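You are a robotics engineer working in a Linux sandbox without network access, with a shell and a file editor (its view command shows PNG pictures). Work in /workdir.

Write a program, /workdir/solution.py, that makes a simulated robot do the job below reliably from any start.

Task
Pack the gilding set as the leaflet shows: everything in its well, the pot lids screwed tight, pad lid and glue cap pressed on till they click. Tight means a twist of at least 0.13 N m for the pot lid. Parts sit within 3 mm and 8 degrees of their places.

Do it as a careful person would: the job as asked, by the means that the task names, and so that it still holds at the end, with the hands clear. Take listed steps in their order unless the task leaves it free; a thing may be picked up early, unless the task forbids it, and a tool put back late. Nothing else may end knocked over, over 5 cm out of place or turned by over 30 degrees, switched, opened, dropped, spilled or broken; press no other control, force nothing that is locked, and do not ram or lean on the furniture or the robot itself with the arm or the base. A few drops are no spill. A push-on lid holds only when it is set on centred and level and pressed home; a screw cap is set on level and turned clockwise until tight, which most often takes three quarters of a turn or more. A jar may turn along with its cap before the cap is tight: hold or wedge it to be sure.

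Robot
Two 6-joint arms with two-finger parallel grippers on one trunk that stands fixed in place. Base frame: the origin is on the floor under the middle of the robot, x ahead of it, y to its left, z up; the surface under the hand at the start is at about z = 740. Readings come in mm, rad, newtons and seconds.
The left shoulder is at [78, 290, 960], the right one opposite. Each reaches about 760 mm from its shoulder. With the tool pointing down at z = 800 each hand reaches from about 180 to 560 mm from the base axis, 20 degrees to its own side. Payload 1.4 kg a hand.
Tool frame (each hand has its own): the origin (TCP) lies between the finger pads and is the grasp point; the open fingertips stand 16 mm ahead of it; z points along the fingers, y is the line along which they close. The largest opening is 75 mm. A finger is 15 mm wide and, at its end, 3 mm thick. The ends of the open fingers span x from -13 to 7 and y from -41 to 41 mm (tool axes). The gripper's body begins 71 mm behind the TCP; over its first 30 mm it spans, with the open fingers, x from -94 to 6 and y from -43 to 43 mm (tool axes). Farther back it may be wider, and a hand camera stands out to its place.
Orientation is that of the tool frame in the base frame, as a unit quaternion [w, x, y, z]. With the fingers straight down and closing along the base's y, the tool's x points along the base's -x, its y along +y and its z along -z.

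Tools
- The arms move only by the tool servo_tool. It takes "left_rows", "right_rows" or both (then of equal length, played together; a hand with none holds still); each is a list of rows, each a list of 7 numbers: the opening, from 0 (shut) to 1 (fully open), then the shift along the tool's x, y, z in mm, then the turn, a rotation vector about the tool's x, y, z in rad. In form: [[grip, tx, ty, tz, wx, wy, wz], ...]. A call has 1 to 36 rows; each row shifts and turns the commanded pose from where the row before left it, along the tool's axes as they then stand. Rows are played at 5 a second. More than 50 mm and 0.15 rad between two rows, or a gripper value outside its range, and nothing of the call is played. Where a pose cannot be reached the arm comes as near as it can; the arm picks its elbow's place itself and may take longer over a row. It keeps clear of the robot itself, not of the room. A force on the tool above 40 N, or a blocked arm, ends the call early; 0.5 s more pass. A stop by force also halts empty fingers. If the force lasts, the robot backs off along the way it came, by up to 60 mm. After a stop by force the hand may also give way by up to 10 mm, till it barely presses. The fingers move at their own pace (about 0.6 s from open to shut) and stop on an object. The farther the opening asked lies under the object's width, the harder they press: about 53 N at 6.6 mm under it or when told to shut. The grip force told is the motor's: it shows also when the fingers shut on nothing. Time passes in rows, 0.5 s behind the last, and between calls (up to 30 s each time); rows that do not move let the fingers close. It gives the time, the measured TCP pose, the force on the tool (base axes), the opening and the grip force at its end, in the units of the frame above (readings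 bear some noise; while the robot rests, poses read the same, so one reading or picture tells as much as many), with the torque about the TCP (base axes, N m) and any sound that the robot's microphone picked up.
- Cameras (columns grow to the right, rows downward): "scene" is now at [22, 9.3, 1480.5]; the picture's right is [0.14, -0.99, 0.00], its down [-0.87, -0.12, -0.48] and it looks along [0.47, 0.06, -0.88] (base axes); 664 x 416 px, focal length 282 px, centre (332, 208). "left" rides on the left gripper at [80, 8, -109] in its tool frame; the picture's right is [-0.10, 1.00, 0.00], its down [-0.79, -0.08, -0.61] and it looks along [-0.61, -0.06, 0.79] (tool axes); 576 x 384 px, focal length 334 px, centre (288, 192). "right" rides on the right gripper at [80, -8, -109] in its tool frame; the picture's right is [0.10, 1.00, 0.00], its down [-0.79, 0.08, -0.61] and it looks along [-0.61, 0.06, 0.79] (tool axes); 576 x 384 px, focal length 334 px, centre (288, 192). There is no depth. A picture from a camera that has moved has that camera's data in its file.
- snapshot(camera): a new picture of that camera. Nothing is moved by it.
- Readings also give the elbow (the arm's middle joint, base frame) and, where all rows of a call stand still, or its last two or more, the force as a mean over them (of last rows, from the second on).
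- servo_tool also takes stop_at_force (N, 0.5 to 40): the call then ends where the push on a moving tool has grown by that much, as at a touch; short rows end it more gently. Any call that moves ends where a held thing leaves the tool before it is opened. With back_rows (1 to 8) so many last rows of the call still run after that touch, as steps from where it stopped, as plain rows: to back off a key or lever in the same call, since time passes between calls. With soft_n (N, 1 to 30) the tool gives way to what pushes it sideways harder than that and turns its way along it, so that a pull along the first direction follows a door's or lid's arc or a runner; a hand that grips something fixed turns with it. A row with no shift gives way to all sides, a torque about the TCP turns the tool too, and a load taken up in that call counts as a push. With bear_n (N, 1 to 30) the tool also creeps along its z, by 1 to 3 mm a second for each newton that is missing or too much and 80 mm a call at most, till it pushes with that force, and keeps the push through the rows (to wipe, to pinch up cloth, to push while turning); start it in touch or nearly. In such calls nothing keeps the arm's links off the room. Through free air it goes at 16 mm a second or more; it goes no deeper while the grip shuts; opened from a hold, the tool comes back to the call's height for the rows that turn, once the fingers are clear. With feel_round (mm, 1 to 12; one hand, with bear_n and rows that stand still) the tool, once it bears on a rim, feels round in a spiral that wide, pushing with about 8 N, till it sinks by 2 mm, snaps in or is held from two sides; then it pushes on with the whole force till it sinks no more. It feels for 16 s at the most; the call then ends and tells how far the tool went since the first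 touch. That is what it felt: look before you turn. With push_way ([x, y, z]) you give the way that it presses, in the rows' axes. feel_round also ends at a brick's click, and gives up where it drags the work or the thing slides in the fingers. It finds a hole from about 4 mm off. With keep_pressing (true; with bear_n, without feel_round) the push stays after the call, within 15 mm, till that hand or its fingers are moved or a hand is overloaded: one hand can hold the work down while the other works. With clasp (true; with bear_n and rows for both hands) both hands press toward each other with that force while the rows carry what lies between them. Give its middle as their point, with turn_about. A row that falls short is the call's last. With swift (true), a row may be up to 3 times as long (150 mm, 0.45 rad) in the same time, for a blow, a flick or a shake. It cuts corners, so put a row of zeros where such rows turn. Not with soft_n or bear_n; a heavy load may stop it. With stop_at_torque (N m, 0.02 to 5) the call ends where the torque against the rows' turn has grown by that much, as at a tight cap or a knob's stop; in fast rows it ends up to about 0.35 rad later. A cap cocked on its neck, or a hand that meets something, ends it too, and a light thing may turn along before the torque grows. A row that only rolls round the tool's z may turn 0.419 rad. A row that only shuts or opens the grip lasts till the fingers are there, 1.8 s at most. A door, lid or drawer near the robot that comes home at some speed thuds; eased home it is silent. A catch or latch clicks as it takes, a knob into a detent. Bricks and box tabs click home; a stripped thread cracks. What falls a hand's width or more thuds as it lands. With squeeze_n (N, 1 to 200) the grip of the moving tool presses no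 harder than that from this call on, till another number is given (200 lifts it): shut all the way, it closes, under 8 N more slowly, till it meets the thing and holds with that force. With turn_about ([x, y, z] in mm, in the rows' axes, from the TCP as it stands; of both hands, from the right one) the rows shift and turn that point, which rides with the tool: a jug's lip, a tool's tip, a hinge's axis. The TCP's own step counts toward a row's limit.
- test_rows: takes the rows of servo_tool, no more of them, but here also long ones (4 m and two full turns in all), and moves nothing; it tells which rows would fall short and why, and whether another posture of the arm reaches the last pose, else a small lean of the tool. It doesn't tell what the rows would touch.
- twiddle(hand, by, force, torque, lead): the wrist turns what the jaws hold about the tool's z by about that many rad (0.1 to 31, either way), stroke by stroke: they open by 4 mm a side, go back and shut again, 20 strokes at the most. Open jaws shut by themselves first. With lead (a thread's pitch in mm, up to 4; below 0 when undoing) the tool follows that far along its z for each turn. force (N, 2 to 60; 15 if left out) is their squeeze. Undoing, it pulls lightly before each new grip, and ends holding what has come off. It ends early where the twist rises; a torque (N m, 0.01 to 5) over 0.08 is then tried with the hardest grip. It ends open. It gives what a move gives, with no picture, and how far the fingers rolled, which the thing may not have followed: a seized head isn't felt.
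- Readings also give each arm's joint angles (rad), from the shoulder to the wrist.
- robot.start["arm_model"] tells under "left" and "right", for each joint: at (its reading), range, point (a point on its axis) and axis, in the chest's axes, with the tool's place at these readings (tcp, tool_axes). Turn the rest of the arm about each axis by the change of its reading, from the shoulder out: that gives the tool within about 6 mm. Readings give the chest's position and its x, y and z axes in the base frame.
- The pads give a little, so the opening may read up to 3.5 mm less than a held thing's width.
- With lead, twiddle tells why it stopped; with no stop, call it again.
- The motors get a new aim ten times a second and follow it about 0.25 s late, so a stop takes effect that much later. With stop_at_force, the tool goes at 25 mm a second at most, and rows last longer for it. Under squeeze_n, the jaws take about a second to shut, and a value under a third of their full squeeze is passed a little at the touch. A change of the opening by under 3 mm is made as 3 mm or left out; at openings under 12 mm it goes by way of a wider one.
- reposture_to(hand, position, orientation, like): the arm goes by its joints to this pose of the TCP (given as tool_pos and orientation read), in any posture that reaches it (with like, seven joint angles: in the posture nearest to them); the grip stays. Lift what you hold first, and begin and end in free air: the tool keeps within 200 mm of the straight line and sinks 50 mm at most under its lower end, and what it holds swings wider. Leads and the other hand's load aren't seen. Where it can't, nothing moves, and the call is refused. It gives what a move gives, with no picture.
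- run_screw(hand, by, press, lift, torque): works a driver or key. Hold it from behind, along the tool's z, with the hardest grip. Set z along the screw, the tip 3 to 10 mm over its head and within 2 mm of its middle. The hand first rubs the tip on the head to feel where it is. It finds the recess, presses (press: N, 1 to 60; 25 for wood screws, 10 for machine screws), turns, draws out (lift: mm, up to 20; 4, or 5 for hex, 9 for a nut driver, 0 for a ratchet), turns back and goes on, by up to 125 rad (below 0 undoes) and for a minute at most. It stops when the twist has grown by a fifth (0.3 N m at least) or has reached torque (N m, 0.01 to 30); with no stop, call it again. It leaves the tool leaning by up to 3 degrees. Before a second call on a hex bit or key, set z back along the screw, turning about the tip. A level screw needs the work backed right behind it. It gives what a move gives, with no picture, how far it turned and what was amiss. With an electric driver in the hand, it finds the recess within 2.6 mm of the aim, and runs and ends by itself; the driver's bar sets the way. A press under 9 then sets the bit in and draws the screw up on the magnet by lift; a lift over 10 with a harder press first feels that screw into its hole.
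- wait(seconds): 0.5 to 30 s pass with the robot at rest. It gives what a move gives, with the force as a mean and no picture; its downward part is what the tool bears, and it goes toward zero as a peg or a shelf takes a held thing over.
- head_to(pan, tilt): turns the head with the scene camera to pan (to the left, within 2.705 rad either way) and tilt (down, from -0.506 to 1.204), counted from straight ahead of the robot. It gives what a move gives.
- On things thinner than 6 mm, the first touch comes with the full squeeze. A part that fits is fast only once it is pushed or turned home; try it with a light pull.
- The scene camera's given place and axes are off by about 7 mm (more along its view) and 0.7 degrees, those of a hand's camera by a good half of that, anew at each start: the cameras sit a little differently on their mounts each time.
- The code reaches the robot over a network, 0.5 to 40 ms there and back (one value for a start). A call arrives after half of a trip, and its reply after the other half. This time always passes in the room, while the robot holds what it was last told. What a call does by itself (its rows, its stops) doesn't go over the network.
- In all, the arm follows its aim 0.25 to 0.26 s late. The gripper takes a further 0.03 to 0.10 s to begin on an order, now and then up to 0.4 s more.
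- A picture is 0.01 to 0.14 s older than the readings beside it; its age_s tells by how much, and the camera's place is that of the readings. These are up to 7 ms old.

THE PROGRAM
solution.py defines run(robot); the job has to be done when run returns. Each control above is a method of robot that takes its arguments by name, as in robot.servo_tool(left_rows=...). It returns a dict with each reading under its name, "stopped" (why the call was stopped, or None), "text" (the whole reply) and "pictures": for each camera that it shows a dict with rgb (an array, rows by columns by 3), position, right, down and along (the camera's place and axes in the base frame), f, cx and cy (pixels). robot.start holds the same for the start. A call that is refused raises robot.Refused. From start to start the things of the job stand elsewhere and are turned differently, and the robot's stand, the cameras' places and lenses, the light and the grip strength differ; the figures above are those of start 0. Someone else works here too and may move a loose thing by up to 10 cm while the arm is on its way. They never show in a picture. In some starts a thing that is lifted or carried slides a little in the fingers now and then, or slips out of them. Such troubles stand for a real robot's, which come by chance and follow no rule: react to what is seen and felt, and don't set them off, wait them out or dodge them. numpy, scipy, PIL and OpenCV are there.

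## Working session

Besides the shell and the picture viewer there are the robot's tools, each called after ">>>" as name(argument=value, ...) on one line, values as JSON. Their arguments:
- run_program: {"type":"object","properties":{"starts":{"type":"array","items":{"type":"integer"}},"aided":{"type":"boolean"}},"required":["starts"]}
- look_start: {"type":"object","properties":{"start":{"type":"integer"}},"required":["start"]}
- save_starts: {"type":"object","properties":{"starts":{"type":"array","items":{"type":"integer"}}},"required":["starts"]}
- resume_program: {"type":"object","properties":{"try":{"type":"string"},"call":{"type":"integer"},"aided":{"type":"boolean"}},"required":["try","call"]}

Start 0 reads:
time_s: 0.0
left_tool_pos: [301.6, 142.0, 1014.9]
left_orientation: [0.0, 0.001, 1.0, -0.002]
left_ft_force: [1.0, -0.3, -0.2]
left_wrist_torque: [0.02, 0.03, -0.01]
left_grip_width: 74.9
left_grip_force: 0.1
left_joint angles: [0.504, 0.215, 0.0, 1.447, 1.477, 1.566, 0.501]
left_elbow: [126.8, 263.1, 1217.9]
right_tool_pos: [307.6, -136.9, 972.0]
right_orientation: [0.007, 0.0, 1.0, 0.003]
right_ft_force: [0.6, 0.2, 0.1]
right_wrist_torque: [-0.02, -0.01, -0.02]
right_grip_width: 74.9
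right_grip_force: 0.0
right_joint angles: [0.511, 0.223, 0.0, 1.606, 1.299, 1.574, 0.511]
right_elbow: [129.1, -262.0, 1217.0]
chest position: [0.1, -0.0, 960.1]
chest axes: [[1.0, 0.0004, 0.0], [-0.0004, 1.0, 0.0], [0.0, 0.0, 1.0]]
head pan, tilt: [0.136, 1.075]
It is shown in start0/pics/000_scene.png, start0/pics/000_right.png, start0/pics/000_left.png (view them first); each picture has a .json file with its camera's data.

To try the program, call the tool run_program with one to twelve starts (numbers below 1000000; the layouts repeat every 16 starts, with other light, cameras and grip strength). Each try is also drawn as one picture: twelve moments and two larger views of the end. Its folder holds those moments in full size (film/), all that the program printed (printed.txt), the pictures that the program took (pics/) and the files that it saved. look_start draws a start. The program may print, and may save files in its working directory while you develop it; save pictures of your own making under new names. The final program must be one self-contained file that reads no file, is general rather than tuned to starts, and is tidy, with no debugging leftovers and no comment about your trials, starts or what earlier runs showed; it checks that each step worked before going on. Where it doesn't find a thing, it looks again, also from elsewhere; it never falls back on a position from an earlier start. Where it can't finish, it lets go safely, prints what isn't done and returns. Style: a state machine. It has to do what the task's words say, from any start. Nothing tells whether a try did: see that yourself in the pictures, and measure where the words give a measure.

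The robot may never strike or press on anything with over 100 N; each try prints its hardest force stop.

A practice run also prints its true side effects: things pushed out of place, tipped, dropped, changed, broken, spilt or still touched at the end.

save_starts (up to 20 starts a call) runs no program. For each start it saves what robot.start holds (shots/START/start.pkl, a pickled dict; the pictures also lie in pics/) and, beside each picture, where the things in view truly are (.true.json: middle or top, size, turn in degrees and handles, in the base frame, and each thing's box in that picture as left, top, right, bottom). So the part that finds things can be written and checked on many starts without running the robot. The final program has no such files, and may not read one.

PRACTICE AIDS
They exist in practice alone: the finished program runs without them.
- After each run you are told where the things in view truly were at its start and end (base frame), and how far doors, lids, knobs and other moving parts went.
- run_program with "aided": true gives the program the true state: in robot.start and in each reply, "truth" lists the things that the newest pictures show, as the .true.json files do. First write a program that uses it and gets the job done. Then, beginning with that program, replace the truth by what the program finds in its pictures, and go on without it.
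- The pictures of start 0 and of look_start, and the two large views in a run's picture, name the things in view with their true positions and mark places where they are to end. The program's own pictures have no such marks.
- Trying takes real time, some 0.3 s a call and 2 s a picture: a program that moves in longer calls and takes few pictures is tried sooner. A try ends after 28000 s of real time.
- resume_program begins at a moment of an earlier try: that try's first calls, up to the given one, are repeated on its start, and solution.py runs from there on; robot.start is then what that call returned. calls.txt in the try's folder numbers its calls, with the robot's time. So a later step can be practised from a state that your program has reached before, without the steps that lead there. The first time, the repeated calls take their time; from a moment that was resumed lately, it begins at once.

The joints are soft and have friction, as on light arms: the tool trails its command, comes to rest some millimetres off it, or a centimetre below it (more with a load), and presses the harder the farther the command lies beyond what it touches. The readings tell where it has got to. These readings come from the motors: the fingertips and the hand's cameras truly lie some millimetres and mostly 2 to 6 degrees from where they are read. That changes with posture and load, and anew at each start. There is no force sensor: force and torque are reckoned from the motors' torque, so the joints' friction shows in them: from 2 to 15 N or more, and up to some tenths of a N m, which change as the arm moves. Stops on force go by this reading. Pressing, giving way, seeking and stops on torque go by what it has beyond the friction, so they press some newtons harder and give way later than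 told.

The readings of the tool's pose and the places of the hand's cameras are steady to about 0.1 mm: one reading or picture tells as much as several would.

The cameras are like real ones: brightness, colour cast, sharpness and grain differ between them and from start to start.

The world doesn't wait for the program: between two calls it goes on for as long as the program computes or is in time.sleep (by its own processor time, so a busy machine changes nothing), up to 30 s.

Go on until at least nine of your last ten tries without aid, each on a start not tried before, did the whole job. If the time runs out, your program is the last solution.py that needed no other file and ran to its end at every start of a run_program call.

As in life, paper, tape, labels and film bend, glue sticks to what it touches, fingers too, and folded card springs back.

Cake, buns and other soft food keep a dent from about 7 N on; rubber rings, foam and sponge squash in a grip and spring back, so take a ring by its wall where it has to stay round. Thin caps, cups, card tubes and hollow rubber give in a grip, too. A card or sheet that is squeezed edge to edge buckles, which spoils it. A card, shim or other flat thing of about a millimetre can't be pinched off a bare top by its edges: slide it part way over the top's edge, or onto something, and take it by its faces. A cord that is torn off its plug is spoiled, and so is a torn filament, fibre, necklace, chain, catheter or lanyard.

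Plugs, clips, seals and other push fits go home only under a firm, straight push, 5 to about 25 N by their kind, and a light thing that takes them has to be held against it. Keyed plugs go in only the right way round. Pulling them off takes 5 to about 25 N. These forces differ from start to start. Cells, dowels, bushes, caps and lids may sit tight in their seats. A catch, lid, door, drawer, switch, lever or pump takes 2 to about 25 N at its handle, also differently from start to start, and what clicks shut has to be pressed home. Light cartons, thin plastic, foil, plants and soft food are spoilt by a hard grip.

```bash
cd /workdir; ls -laR . | head -50; cat start0/pics/*.json; nproc; free -g; python3 -V; pip list 2>/dev/null
```

```text
.:
total 16
drwxr-xr-x  4 agent agent 4096 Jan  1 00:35 .
drwxr-xr-x 22 root  root  4096 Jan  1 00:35 ..
drwxr-xr-x  2 agent agent 4096 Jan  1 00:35 pics
drwxr-xr-x  3 agent agent 4096 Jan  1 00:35 start0

./pics:
total 8
drwxr-xr-x 2 agent agent 4096 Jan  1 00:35 .
drwxr-xr-x 4 agent agent 4096 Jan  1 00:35 ..

./start0:
total 12
drwxr-xr-x 3 agent agent 4096 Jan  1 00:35 .
drwxr-xr-x 4 agent agent 4096 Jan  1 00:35 ..
drwxr-xr-x 2 agent agent 4096 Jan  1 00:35 pics

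./start0/pics:
total 1124
drwxr-xr-x 2 agent agent   4096 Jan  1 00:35 .
drwxr-xr-x 3 agent agent   4096 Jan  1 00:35 ..
-rw-r--r-- 1 agent agent    195 Jan  1  1970 000_left.json
-rw-r--r-- 1 agent agent 369939 Jan  1  1970 000_left.png
-rw-r--r-- 1 agent agent    197 Jan  1  1970 000_right.json
-rw-r--r-- 1 agent agent 320545 Jan  1  1970 000_right.png
-rw-r--r-- 1 agent agent    193 Jan  1  1970 000_scene.json
-rw-r--r-- 1 agent agent 430401 Jan  1  1970 000_scene.png
{"position": [221.8, 150.0, 1124.3], "right": [0.0997, 0.995, -0.0055], "down": [0.7861, -0.0753, 0.6134], "along": [0.61, -0.0655, -0.7897], "f": 334.3, "cx": 288.0, "cy": 192.0, "age_s": 0.031}{"position": [226.5, -145.0, 1081.4], "right": [-0.0974, 0.9953, 0.0027], "down": [0.7779, 0.0745, 0.6239], "along": [0.6208, 0.0629, -0.7815], "f": 334.3, "cx": 288.0, "cy": 192.0, "age_s": 0.038}{"position": [22.0, 9.3, 1480.5], "right": [0.1354, -0.9908, 0.0], "down": [-0.8718, -0.1192, -0.4752], "along": [0.4709, 0.0644, -0.8799], "f": 282.0, "cx": 332.0, "cy": 208.0, "age_s": 0.048}2
               total        used        free      shared  buff/cache   available
Mem:               3           0           3           0           0           3
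Swap:              0           0           0
Python 3.13.15
```

View /workdir/start0/pics/000_scene.png

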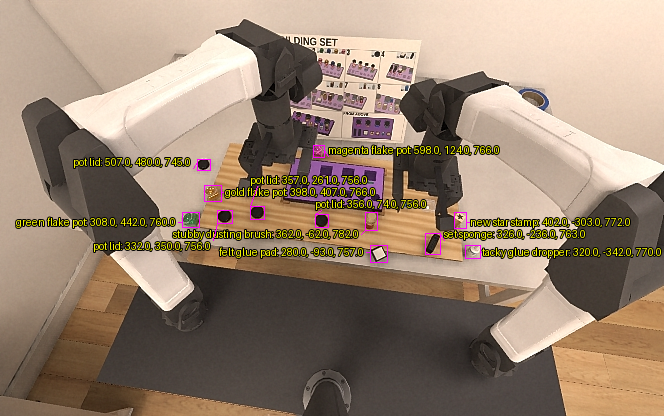

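View /workdir/start0/pics/000_right.png

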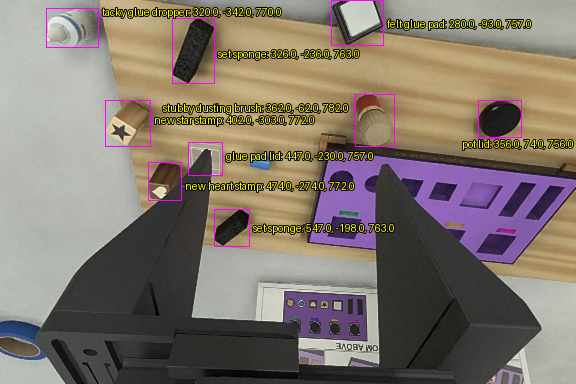

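View /workdir/start0/pics/000_left.png

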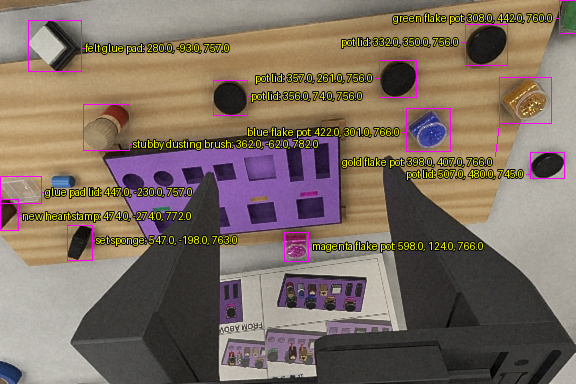

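>>> save_starts(starts=[0,1,2,3,4,5,6,7,8,9,10,11,12,13,14,15])

```text
shots/0: start.pkl, pics/000_scene.true.json, pics/000_right.true.json, pics/000_left.true.json
shots/1: start.pkl, pics/000_scene.true.json, pics/000_right.true.json, pics/000_left.true.json
shots/2: start.pkl, pics/000_scene.true.json, pics/000_right.true.json, pics/000_left.true.json
shots/3: start.pkl, pics/000_scene.true.json, pics/000_right.true.json, pics/000_left.true.json
shots/4: start.pkl, pics/000_scene.true.json, pics/000_right.true.json, pics/000_left.true.json
shots/5: start.pkl, pics/000_scene.true.json, pics/000_right.true.json, pics/000_left.true.json
shots/6: start.pkl, pics/000_scene.true.json, pics/000_right.true.json, pics/000_left.true.json
shots/7: start.pkl, pics/000_scene.true.json, pics/000_right.true.json, pics/000_left.true.json
shots/8: start.pkl, pics/000_scene.true.json, pics/000_right.true.json, pics/000_left.true.json
shots/9: start.pkl, pics/000_scene.true.json, pics/000_right.true.json, pics/000_left.true.json
shots/10: start.pkl, pics/000_scene.true.json, pics/000_right.true.json, pics/000_left.true.json
shots/11: start.pkl, pics/000_scene.true.json, pics/000_right.true.json, pics/000_left.true.json
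shots/12: start.pkl, pics/000_scene.true.json, pics/000_right.true.json, pics/000_left.true.json
shots/13: start.pkl, pics/000_scene.true.json, pics/000_right.true.json, pics/000_left.true.json
shots/14: start.pkl, pics/000_scene.true.json, pics/000_right.true.json, pics/000_left.true.json
shots/15: start.pkl, pics/000_scene.true.json, pics/000_right.true.json, pics/000_left.true.json
```

>>> look_start(start=1)

```text
time_s: 0.0
left_tool_pos: [317.7, 107.1, 968.8]
left_orientation: [0.001, -0.001, 1.0, 0.003]
left_ft_force: [0.0, 0.7, 0.0]
left_wrist_torque: [0.02, -0.04, -0.02]
left_grip_width: 74.9
left_grip_force: 0.0
left_joint angles: [0.571, 0.332, 0.0, 1.48, 1.332, 1.576, 0.572]
left_elbow: [149.0, 243.1, 1210.2]
right_tool_pos: [242.8, -485.0, 997.3]
right_orientation: [0.0, 0.001, 1.0, -0.01]
right_ft_force: [-0.6, -0.6, -0.1]
right_wrist_torque: [0.0, -0.01, 0.01]
right_grip_width: 74.9
right_grip_force: 0.1
right_joint angles: [-0.675, 0.068, 0.0, 1.686, 1.375, 1.587, -0.674]
right_elbow: [90.0, -324.0, 1223.0]
chest position: [-0.1, -0.0, 960.0]
chest axes: [[1.0, 0.0, 0.0], [0.0, 1.0, 0.0], [0.0, 0.0, 1.0]]
head pan, tilt: [0.017, 0.995]
pictures: runs/002_start1/pics/000_scene.png, runs/002_start1/pics/000_right.png, runs/002_start1/pics/000_left.png
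```

```bash
cd /workdir; cat shots/0/pics/000_scene.true.json | python3 -m json.tool --compact | head -c 7000; echo; python3 -c "
import pickle
s=pickle.load(open('shots/0/start.pkl','rb'))
for k,v in s.items():
    if k=='pictures':
        for c,p in v.items(): print(c,{a:(b if a!='rgb' else b.shape) for a,b in p.items()})
    else: print(k,repr(v))
"; python3 -c "import cv2,scipy,numpy,PIL;print(cv2.__version__,scipy.__version__,numpy.__version__,PIL.__version__)"; python3 -c "import matplotlib" ; python3 -c "import torch"; python3 -c "import sklearn"; which gcc cc g++ clang
```

```text
{"time_s":0.0,"things":[{"name":"magenta flake pot","centre":[598.0,124.0,766.0],"size":[36.0,36.0,30.0],"yaw":-96.0,"tilt":0,"foot_top_z":[751.0,781.0],"box":[313,145,324,157]},{"name":"gold flake pot","centre":[398.0,407.0,766.0],"size":[36.0,36.0,30.0],"yaw":132.0,"tilt":0,"foot_top_z":[751.0,781.0],"box":[204,185,221,201]},{"name":"blue flake pot","centre":[422.0,301.0,766.0],"size":[36.0,36.0,30.0],"yaw":-143.0,"tilt":0,"foot_top_z":[751.0,781.0]},{"name":"green flake pot","centre":[308.0,442.0,760.0],"size":[36.0,36.0,30.0],"yaw":102.0,"tilt":20,"foot_top_z":[740.0,780.0],"box":[182,212,199,227]},{"name":"set sponge","centre":[547.0,-198.0,763.0],"size":[17.0,51.0,25.0],"yaw":-128.0,"tilt":0,"foot_top_z":[751.0,776.0]},{"name":"set sponge","centre":[326.0,-236.0,763.0],"size":[17.0,51.0,25.0],"yaw":66.0,"tilt":0,"foot_top_z":[751.0,776.0],"box":[425,233,440,254]},{"name":"felt glue pad","centre":[280.0,-93.0,757.0],"size":[35.0,35.0,19.0],"yaw":-145.0,"tilt":19,"foot_top_z":[740.0,774.0],"box":[370,245,387,262]},{"name":"new star stamp","centre":[402.0,-303.0,772.0],"size":[24.0,24.0,42.0],"yaw":57.0,"tilt":0,"foot_top_z":[751.0,793.0],"box":[454,212,466,228]},{"name":"new heart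 stamp","centre":[474.0,-274.0,772.0],"size":[24.0,24.0,42.0],"yaw":-1.0,"tilt":0,"foot_top_z":[751.0,793.0]},{"name":"tacky glue dropper","centre":[320.0,-342.0,770.0],"size":[24.0,24.0,60.0],"yaw":-133.0,"tilt":0,"foot_top_z":[740.0,800.0],"box":[465,245,480,258]},{"name":"stubby dusting brush","centre":[362.0,-62.0,782.0],"size":[30.0,30.0,63.0],"yaw":-108.0,"tilt":0,"foot_top_z":[751.0,814.0],"box":[365,212,377,230]},{"name":"pot lid","centre":[332.0,350.0,756.0],"size":[38.0,37.0,11.0],"yaw":-90.0,"tilt":0,"foot_top_z":[751.0,762.0],"box":[217,210,232,223]},{"name":"pot lid","centre":[356.0,74.0,756.0],"size":[38.0,37.0,11.0],"yaw":113.0,"tilt":0,"foot_top_z":[751.0,762.0],"box":[315,214,328,227]},{"name":"pot lid","centre":[357.0,261.0,756.0],"size":[38.0,37.0,11.0],"yaw":-108.0,"tilt":0,"foot_top_z":[751.0,762.0],"box":[250,206,264,219]},{"name":"pot lid","centre":[507.0,480.0,745.0],"size":[38.0,37.0,11.0],"yaw":-99.0,"tilt":0,"foot_top_z":[740.0,751.0],"box":[197,159,210,170]},{"name":"glue pad lid","centre":[447.0,-230.0,757.0],"size":[35.0,35.0,12.0],"yaw":-90.0,"tilt":0,"foot_top_z":[751.0,763.0]}]}

stopped None
text 'time_s: 0.0\nleft_tool_pos: [301.6, 142.0, 1014.9]\nleft_orientation: [0.0, 0.001, 1.0, -0.002]\nleft_ft_force: [1.0, -0.3, -0.2]\nleft_wrist_torque: [0.02, 0.03, -0.01]\nleft_grip_width: 74.9\nleft_grip_force: 0.1\nleft_joint angles: [0.504, 0.215, 0.0, 1.447, 1.477, 1.566, 0.501]\nleft_elbow: [126.8, 263.1, 1217.9]\nright_tool_pos: [307.6, -136.9, 972.0]\nright_orientation: [0.007, 0.0, 1.0, 0.003]\nright_ft_force: [0.6, 0.2, 0.1]\nright_wrist_torque: [-0.02, -0.01, -0.02]\nright_grip_width: 74.9\nright_grip_force: 0.0\nright_joint angles: [0.511, 0.223, 0.0, 1.606, 1.299, 1.574, 0.511]\nright_elbow: [129.1, -262.0, 1217.0]\nchest position: [0.1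, -0.0, 960.1]\nchest axes: [[1.0, 0.0004, 0.0], [-0.0004, 1.0, 0.0], [0.0, 0.0, 1.0]]\nhead pan, tilt: [0.136, 1.075]'
time_s 0.0
left_tool_pos [301.6, 142.0, 1014.9]
left_orientation [0.0, 0.001, 1.0, -0.002]
left_ft_force [1.0, -0.3, -0.2]
left_wrist_torque [0.02, 0.03, -0.01]
left_grip_width 74.9
left_grip_force 0.1
left_joint angles [0.504, 0.215, 0.0, 1.447, 1.477, 1.566, 0.501]
left_elbow [126.8, 263.1, 1217.9]
right_tool_pos [307.6, -136.9, 972.0]
right_orientation [0.007, 0.0, 1.0, 0.003]
right_ft_force [0.6, 0.2, 0.1]
right_wrist_torque [-0.02, -0.01, -0.02]
right_grip_width 74.9
right_grip_force 0.0
right_joint angles [0.511, 0.223, 0.0, 1.606, 1.299, 1.574, 0.511]
right_elbow [129.1, -262.0, 1217.0]
chest position [0.1, -0.0, 960.1]
chest axes [[1.0, 0.0004, 0.0], [-0.0004, 1.0, 0.0], [0.0, 0.0, 1.0]]
head pan, tilt [0.136, 1.075]
scene {'position': array([  22. ,    9.3, 1480.5]), 'right': array([ 0.1354, -0.9908,  0.    ]), 'down': array([-0.8718, -0.1192, -0.4752]), 'along': array([ 0.4709,  0.0644, -0.8799]), 'f': 282.0, 'cx': 332.0, 'cy': 208.0, 'age_s': 0.048, 'rgb': (416, 664, 3)}
right {'position': array([ 226.5, -145. , 1081.4]), 'right': array([-0.0974,  0.9953,  0.0027]), 'down': array([0.7779, 0.0745, 0.6239]), 'along': array([ 0.6208,  0.0629, -0.7815]), 'f': 334.3, 'cx': 288.0, 'cy': 192.0, 'age_s': 0.038, 'rgb': (384, 576, 3)}
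left {'position': array([ 221.8,  150. , 1124.3]), 'right': array([ 0.0997,  0.995 , -0.0055]), 'down': array([ 0.7861, -0.0753,  0.6134]), 'along': array([ 0.61  , -0.0655, -0.7897]), 'f': 334.3, 'cx': 288.0, 'cy': 192.0, 'age_s': 0.031, 'rgb': (384, 576, 3)}
arm_model {'left': {'at': [0.50388, 0.2152, 0.0, 1.4474, 1.47602, 1.56573, 0.50108], 'range': [[-2.58309, 3.01942], [-1.53589, 2.05949], [0.0, 0.0], [0.03491, 3.05433], [-1.53589, 1.53589], [0.03491, 3.10669], [-2.05949, 2.05949]], 'point': [[60.0, 300.0, -40.9], [77.5, 290.3, 0.0], [77.5, 290.3, 0.0], [126.9, 263.1, 257.9], [345.3, 142.6, 295.2], [380.1, 123.5, 221.3], [345.5, 142.3, 185.9]], 'axis': [[0.0, 0.0, -1.0], [0.4829, 0.8757, 0.0], [0.0, 0.0, 0.0], [0.4829, 0.8757, 0.0], [0.4829, 0.8757, 0.0], [0.8757, -0.4829, 0.0029], [0.0, 0.0059, 1.0]], 'slides': [False, False, False, False, False, False, False], 'tcp': [301.5, 141.7, 54.9], 'tool_axes': [[-1.0, 0.0028, -0.0001], [0.0028, 1.0, -0.0059], [0.0, -0.0059, -1.0]]}, 'right': {'at': [0.51086, 0.2234, 0.0, 1.60605, 1.29818, 1.57359, 0.51156], 'range': [[-2.58309, 3.01942], [-1.53589, 2.05949], [0.0, 0.0], [0.03491, 3.05433], [-1.53589, 1.53589], [0.03491, 3.10669], [-2.05949, 2.05949]], 'point': [[60.0, -300.0, -40.9], [77.4, -290.2, 0.0], [77.4, -290.2, 0.0], [128.5, -261.6, 257.4], [348.5, -138.3, 252.8], [383.8, -118.5, 179.3], [349.8, -137.6, 143.5]], 'axis': [[0.0, 0.0, 1.0], [-0.489, 0.8723, 0.0], [0.0, 0.0, 0.0], [-0.489, 0.8723, 0.0], [-0.489, 0.8723, 0.0], [-0.8722, -0.4889, -0.0138], [0.0134, 0.0044, -0.9999]], 'slides': [False, False, False, False, False, False, False], 'tcp': [307.6, -137.0, 11.9], 'tool_axes': [[-0.9999, 0.0007, -0.0134], [0.0006, 1.0, 0.0044], [0.0134, 0.0044, -0.9999]]}}
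4.12.0 1.16.1 2.3.5 12.3.0Traceback (most recent call last):
  File "<string>", line 1, in <module>
    import matplotlib
ModuleNotFoundError: No module named 'matplotlib'
Traceback (most recent call last):
  File "<string>", line 1, in <module>
    import torch
ModuleNotFoundError: No module named 'torch'
Traceback (most recent call last):
  File "<string>", line 1, in <module>
    import sklearn
ModuleNotFoundError: No module named 'sklearn'
which: no gcc in (/usr/local/sbin:/usr/local/bin:/usr/sbin:/usr/bin:/sbin:/bin)
which: no cc in (/usr/local/sbin:/usr/local/bin:/usr/sbin:/usr/bin:/sbin:/bin)
which: no g++ in (/usr/local/sbin:/usr/local/bin:/usr/sbin:/usr/bin:/sbin:/bin)
which: no clang in (/usr/local/sbin:/usr/local/bin:/usr/sbin:/usr/bin:/sbin:/bin)
```

View /workdir/runs/002_start1/pics/000_scene.png

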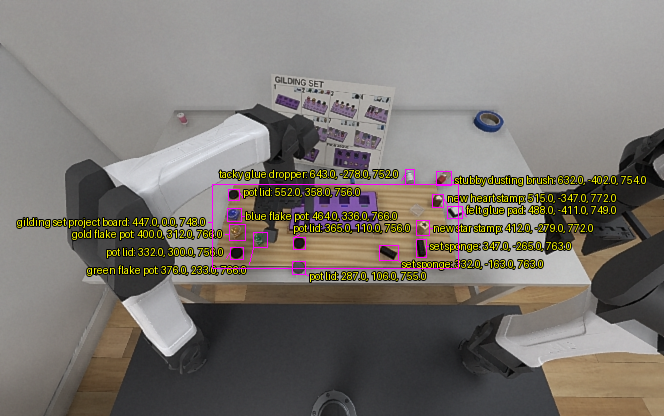

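```bash
cd /workdir; python3 -c "
import json
for s in range(16):
    T={}
    for c in ['scene','left','right']:
        d=json.load(open(f'shots/{s}/pics/000_{c}.true.json'))
        for t in d['things']:
            T[(t['name'],tuple(t['centre']))]=t
    print('START',s, [k for k in d.keys()])
    for k in sorted(T):
        t=T[k]
        print('  ',t['name'],t['centre'],t['size'],t['yaw'],t['tilt'],t['foot_top_z'],{a:b for a,b in t.items() if a not in('name','centre','size','yaw','tilt','foot_top_z','box')} or '')
" > layouts.txt; head -130 layouts.txt
```

```text
START 0 ['time_s', 'things']
   blue flake pot [422.0, 301.0, 766.0] [36.0, 36.0, 30.0] -143.0 0 [751.0, 781.0] 
   felt glue pad [280.0, -93.0, 757.0] [35.0, 35.0, 19.0] -145.0 19 [740.0, 774.0] 
   glue pad lid [447.0, -230.0, 757.0] [35.0, 35.0, 12.0] -90.0 0 [751.0, 763.0] 
   gold flake pot [398.0, 407.0, 766.0] [36.0, 36.0, 30.0] 132.0 0 [751.0, 781.0] 
   green flake pot [308.0, 442.0, 760.0] [36.0, 36.0, 30.0] 102.0 20 [740.0, 780.0] 
   magenta flake pot [598.0, 124.0, 766.0] [36.0, 36.0, 30.0] -96.0 0 [751.0, 781.0] 
   new heart stamp [474.0, -274.0, 772.0] [24.0, 24.0, 42.0] -1.0 0 [751.0, 793.0] 
   new star stamp [402.0, -303.0, 772.0] [24.0, 24.0, 42.0] 57.0 0 [751.0, 793.0] 
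   pot lid [332.0, 350.0, 756.0] [38.0, 37.0, 11.0] -90.0 0 [751.0, 762.0] 
   pot lid [356.0, 74.0, 756.0] [38.0, 37.0, 11.0] 113.0 0 [751.0, 762.0] 
   pot lid [357.0, 261.0, 756.0] [38.0, 37.0, 11.0] -108.0 0 [751.0, 762.0] 
   pot lid [507.0, 480.0, 745.0] [38.0, 37.0, 11.0] -99.0 0 [740.0, 751.0] 
   set sponge [326.0, -236.0, 763.0] [17.0, 51.0, 25.0] 66.0 0 [751.0, 776.0] 
   set sponge [547.0, -198.0, 763.0] [17.0, 51.0, 25.0] -128.0 0 [751.0, 776.0] 
   stubby dusting brush [362.0, -62.0, 782.0] [30.0, 30.0, 63.0] -108.0 0 [751.0, 814.0] 
   tacky glue dropper [320.0, -342.0, 770.0] [24.0, 24.0, 60.0] -133.0 0 [740.0, 800.0] 
START 1 ['time_s', 'things']
   blue flake pot [464.0, 336.0, 766.0] [36.0, 36.0, 30.0] 80.0 0 [751.0, 781.0] 
   dropper cap [618.0, -67.0, 748.0] [16.0, 16.0, 22.0] 4.0 90 [740.0, 756.0] 
   felt glue pad [488.0, -411.0, 749.0] [35.0, 35.0, 19.0] -69.0 0 [740.0, 759.0] 
   gilding set project board [447.0, 0.0, 748.0] [740.0, 310.0, 17.0] -90.0 0 [740.0, 757.0] 
   gold flake pot [400.0, 312.0, 766.0] [36.0, 36.0, 30.0] -46.0 0 [751.0, 781.0] 
   green flake pot [376.0, 233.0, 766.0] [36.0, 36.0, 30.0] 38.0 0 [751.0, 781.0] 
   new heart stamp [515.0, -347.0, 772.0] [24.0, 24.0, 42.0] 77.0 0 [751.0, 793.0] 
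   new star stamp [412.0, -279.0, 772.0] [24.0, 24.0, 42.0] -48.0 0 [751.0, 793.0] 
   pot lid [287.0, 106.0, 755.0] [38.0, 37.0, 11.0] -66.0 32 [736.0, 773.0] 
   pot lid [332.0, 300.0, 756.0] [38.0, 37.0, 11.0] -90.0 0 [751.0, 762.0] 
   pot lid [365.0, 110.0, 756.0] [38.0, 37.0, 11.0] -123.0 0 [751.0, 762.0] 
   pot lid [552.0, 358.0, 756.0] [38.0, 37.0, 11.0] 117.0 0 [751.0, 762.0] 
   set sponge [332.0, -163.0, 763.0] [17.0, 51.0, 25.0] -32.0 0 [751.0, 776.0] 
   set sponge [347.0, -265.0, 763.0] [17.0, 51.0, 25.0] -90.0 0 [751.0, 776.0] 
   stubby dusting brush [632.0, -402.0, 754.0] [30.0, 30.0, 63.0] 56.0 88 [736.0, 773.0] 
   tacky glue dropper [643.0, -278.0, 752.0] [24.0, 24.0, 60.0] 92.0 90 [738.0, 766.0] 
START 2 ['time_s', 'things']
   blue flake pot [626.0, 421.0, 755.0] [36.0, 36.0, 30.0] 94.0 0 [740.0, 770.0] 
   felt glue pad [631.0, -215.0, 749.0] [35.0, 35.0, 19.0] 125.0 0 [740.0, 759.0] 
   glue pad lid [464.0, -170.0, 757.0] [35.0, 35.0, 12.0] 158.0 0 [751.0, 763.0] 
   gold flake pot [426.0, 411.0, 766.0] [36.0, 36.0, 30.0] -52.0 0 [751.0, 781.0] 
   green flake pot [335.0, 179.0, 766.0] [36.0, 36.0, 30.0] 8.0 0 [751.0, 781.0] 
   magenta flake pot [267.0, 374.0, 755.0] [36.0, 36.0, 30.0] -11.0 0 [740.0, 770.0] 
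   new heart stamp [466.0, -240.0, 772.0] [24.0, 24.0, 42.0] 59.0 0 [751.0, 793.0] 
   new star stamp [394.0, -252.0, 772.0] [24.0, 24.0, 42.0] 150.0 0 [751.0, 793.0] 
   pot lid [345.0, 394.0, 756.0] [38.0, 37.0, 11.0] -167.0 0 [751.0, 762.0] 
   pot lid [410.0, 496.0, 745.0] [38.0, 37.0, 11.0] -111.0 0 [740.0, 751.0] 
   pot lid [419.0, 309.0, 756.0] [38.0, 37.0, 11.0] -69.0 0 [751.0, 762.0] 
   pot lid [599.0, 216.0, 756.0] [38.0, 37.0, 11.0] 157.0 0 [751.0, 762.0] 
   set sponge [264.0, -271.0, 752.0] [17.0, 51.0, 25.0] 170.0 0 [740.0, 765.0] 
   set sponge [335.0, -238.0, 763.0] [17.0, 51.0, 25.0] 8.0 0 [751.0, 776.0] 
   stubby dusting brush [460.0, -326.0, 771.0] [30.0, 30.0, 63.0] -121.0 0 [740.0, 803.0] 
   tacky glue dropper [615.0, -22.0, 770.0] [24.0, 24.0, 60.0] 146.0 0 [740.0, 800.0] 
START 3 ['time_s', 'things']
   blue flake pot [562.0, 309.0, 766.0] [36.0, 36.0, 30.0] -141.0 0 [751.0, 781.0] 
   felt glue pad [368.0, 120.0, 760.0] [35.0, 35.0, 19.0] 108.0 0 [751.0, 770.0] 
   glue pad lid [454.0, -216.0, 757.0] [35.0, 35.0, 12.0] -104.0 0 [751.0, 763.0] 
   gold flake pot [407.0, 350.0, 766.0] [36.0, 36.0, 30.0] -90.0 0 [751.0, 781.0] 
   green flake pot [301.0, 84.0, 766.0] [36.0, 36.0, 30.0] -127.0 0 [751.0, 781.0] 
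   magenta flake pot [277.0, 407.0, 761.0] [36.0, 36.0, 30.0] 110.0 21 [739.0, 784.0] 
   new heart stamp [473.0, -299.0, 772.0] [24.0, 24.0, 42.0] 25.0 0 [751.0, 793.0] 
   new star stamp [356.0, -276.0, 772.0] [24.0, 24.0, 42.0] -132.0 0 [751.0, 793.0] 
   pot lid [332.0, 350.0, 756.0] [38.0, 37.0, 11.0] -90.0 0 [751.0, 762.0] 
   pot lid [383.0, 427.0, 754.0] [38.0, 37.0, 11.0] -44.0 28 [736.0, 771.0] 
   pot lid [473.0, 278.0, 756.0] [38.0, 37.0, 11.0] -147.0 0 [751.0, 762.0] 
   pot lid [568.0, 232.0, 756.0] [38.0, 37.0, 11.0] 81.0 0 [751.0, 762.0] 
   set sponge [347.0, -215.0, 763.0] [17.0, 51.0, 25.0] -90.0 0 [751.0, 776.0] 
   set sponge [403.0, -343.0, 758.0] [17.0, 51.0, 25.0] -167.0 14 [740.0, 777.0] 
   stubby dusting brush [290.0, -339.0, 771.0] [30.0, 30.0, 63.0] 146.0 0 [740.0, 803.0] 
   tacky glue dropper [619.0, -349.0, 752.0] [24.0, 24.0, 60.0] 29.0 90 [735.0, 769.0] 
START 4 ['time_s', 'things']
   blue flake pot [419.0, 450.0, 766.0] [36.0, 36.0, 30.0] 32.0 0 [751.0, 781.0] 
   felt glue pad [308.0, 137.0, 760.0] [35.0, 35.0, 19.0] 164.0 0 [751.0, 770.0] 
   glue pad lid [454.0, -161.0, 757.0] [35.0, 35.0, 12.0] 77.0 0 [751.0, 763.0] 
   gold flake pot [357.0, 400.0, 766.0] [36.0, 36.0, 30.0] -90.0 0 [751.0, 781.0] 
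   green flake pot [212.0, 166.0, 758.0] [36.0, 36.0, 30.0] 164.0 90 [740.0, 776.0] 
   magenta flake pot [244.0, 346.0, 766.0] [36.0, 36.0, 30.0] -84.0 0 [751.0, 781.0] 
   new heart stamp [431.0, -213.0, 772.0] [24.0, 24.0, 42.0] -17.0 0 [751.0, 793.0] 
   new star stamp [312.0, -255.0, 772.0] [24.0, 24.0, 42.0] -21.0 0 [751.0, 793.0] 
   pot lid [269.0, 259.0, 756.0] [38.0, 37.0, 11.0] 101.0 0 [751.0, 762.0] 
   pot lid [282.0, 400.0, 756.0] [38.0, 37.0, 11.0] -90.0 0 [751.0, 762.0] 
   pot lid [314.0, 485.0, 752.0] [38.0, 37.0, 11.0] -39.0 20 [737.0, 766.0] 
   pot lid [682.0, 405.0, 745.0] [38.0, 37.0, 11.0] 159.0 0 [740.0, 751.0] 
   set sponge [297.0, -165.0, 763.0] [17.0, 51.0, 25.0] -90.0 0 [751.0, 776.0] 
   set sponge [523.0, -94.0, 763.0] [17.0, 51.0, 25.0] -73.0 0 [751.0, 776.0] 
   stubby dusting brush [443.0, -316.0, 771.0] [30.0, 30.0, 63.0] 112.0 0 [740.0, 803.0] 
   tacky glue dropper [584.0, -216.0, 770.0] [24.0, 24.0, 60.0] 162.0 0 [740.0, 800.0] 
START 5 ['time_s', 'things']
   blue flake pot [650.0, 389.0, 766.0] [36.0, 36.0, 30.0] 150.0 0 [751.0, 781.0] 
   felt glue pad [687.0, -159.0, 749.0] [35.0, 35.0, 19.0] -17.0 0 [740.0, 759.0] 
   glue pad lid [505.0, -214.0, 757.0] [35.0, 35.0, 12.0] 101.0 0 [751.0, 763.0] 
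   gold flake pot [457.0, 400.0, 766.0] [36.0, 36.0, 30.0] -90.0 0 [751.0, 781.0] 
   green flake pot [362.0, 241.0, 766.0] [36.0, 36.0, 30.0] -120.0 0 [751.0, 781.0] 
   magenta flake pot [329.0, 452.0, 762.0] [36.0, 36.0, 30.0] 41.0 22 [739.0, 785.0] 
   new heart stamp [555.0, -168.0, 772.0] [24.0, 24.0, 42.0] -86.0 0 [751.0, 793.0] 
   new star stamp [420.0, -222.0, 772.0] [24.0, 24.0, 42.0] -63.0 0 [751.0, 793.0] 
   pot lid [328.0, 170.0, 752.0] [38.0, 37.0, 11.0] 2.0 20 [740.0, 763.0] 
   pot lid [337.0, 88.0, 755.0] [38.0, 37.0, 11.0] -49.0 32 [736.0, 773.0] 
   pot lid [448.0, 456.0, 756.0] [38.0, 37.0, 11.0] 148.0 0 [751.0, 762.0] 
   pot lid [537.0, 461.0, 756.0] [38.0, 37.0, 11.0] -118.0 0 [751.0, 762.0] 
   set sponge [397.0, -165.0, 763.0] [17.0, 51.0, 25.0] -90.0 0 [751.0, 776.0] 
   set sponge [650.0, -64.0, 763.0] [17.0, 51.0, 25.0] 20.0 0 [751.0, 776.0] 
   stubby dusting brush [368.0, -296.0, 771.0] [30.0, 30.0, 63.0] 78.0 0 [740.0, 803.0] 
   tacky glue dropper [639.0, 118.0, 781.0] [24.0, 24.0, 60.0] 106.0 0 [751.0, 811.0] 
START 6 ['time_s', 'things']
   blue flake pot [456.0, 490.0, 761.0] [36.0, 36.0, 30.0] 145.0 17 [739.0, 782.0] 
   dropper cap [399.0, -292.0, 748.0] [16.0, 16.0, 22.0] -35.0 90 [740.0, 756.0] 
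   felt glue pad [534.0, -101.0, 760.0] [35.0, 35.0, 19.0] 86.0 0 [751.0, 770.0] 
   gold flake pot [359.0, 441.0, 766.0] [36.0, 36.0, 30.0] -70.0 0 [751.0, 781.0] 
   green flake pot [297.0, 102.0, 766.0] [36.0, 36.0, 30.0] 175.0 0 [751.0, 781.0] 
   magenta flake pot [222.0, 298.0, 760.0] [36.0, 36.0, 30.0] -176.0 21 [740.0, 781.0] 
   new heart stamp [447.0, -255.0, 772.0] [24.0, 24.0, 42.0] -58.0 0 [751.0, 793.0] 
   new star stamp [329.0, -247.0, 772.0] [24.0, 24.0, 42.0] 109.0 0 [751.0, 793.0] 
   pot lid [222.0, 389.0, 745.0] [38.0, 37.0, 11.0] -97.0 0 [740.0, 751.0] 
   pot lid [282.0, 400.0, 756.0] [38.0, 37.0, 11.0] -90.0 0 [751.0, 762.0] 
   pot lid [418.0, 372.0, 756.0] [38.0, 37.0, 11.0] -161.0 0 [751.0, 762.0] 
   pot lid [556.0, 325.0, 755.0] [38.0, 37.0, 11.0] 43.0 33 [736.0, 774.0] 
   set sponge [280.0, -322.0, 752.0] [17.0, 51.0, 25.0] 118.0 0 [740.0, 765.0] 
   set sponge [337.0, -176.0, 763.0] [17.0, 51.0, 25.0] -114.0 0 [751.0, 776.0] 
   stubby dusting brush [467.0, -332.0, 771.0] [30.0, 30.0, 63.0] -116.0 0 [740.0, 803.0] 
   tacky glue dropper [535.0, 159.0, 781.0] [24.0, 24.0, 60.0] -77.0 0 [751.0, 811.0] 
START 7 ['time_s', 'things']
   blue flake pot [687.0, 440.0, 755.0] [36.0, 36.0, 30.0] -150.0 0 [740.0, 770.0] 
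   felt glue pad [357.0, 0.0, 760.0] [35.0, 35.0, 19.0] -7.0 0 [751.0, 770.0] 
   gilding set project board [497.0, 100.0, 748.0] [740.0, 310.0, 17.0] -90.0 0 [740.0, 757.0] 
   glue pad lid [547.0, -185.0, 757.0] [35.0, 35.0, 12.0] -3.0 0 [751.0, 763.0] 
   gold flake pot [457.0, 400.0, 766.0] [36.0, 36.0, 30.0] -90.0 0 [751.0, 781.0] 
   magenta flake pot [456.0, 492.0, 760.0] [36.0, 36.0, 30.0] -80.0 20 [740.0, 780.0] 
   new heart stamp [497.0, -235.0, 772.0] [24.0, 24.0, 42.0] -90.0 0 [751.0, 793.0] 
   new star stamp [426.0, -253.0, 772.0] [24.0, 24.0, 42.0] 148.0 0 [751.0, 793.0] 
   pot lid [331.0, 92.0, 752.0] [38.0, 37.0, 11.0] 129.0 23 [737.0, 768.0] 
   pot lid [358.0, 211.0, 756.0] [38.0, 37.0, 11.0] -129.0 0 [751.0, 762.0] 
```

```bash
cd /workdir; mkdir -p v; python3 -c "
import pickle,cv2,numpy as np
ims=[]
for s in range(16):
    d=pickle.load(open(f'shots/{s}/start.pkl','rb'))
    im=d['pictures']['scene']['rgb'][30:330,130:550]
    ims.append(im)
M=np.vstack([np.hstack(ims[i*4:i*4+4]) for i in range(4)])
cv2.imwrite('v/a.png',M[...,::-1])
"
```

```text
(no output)
```

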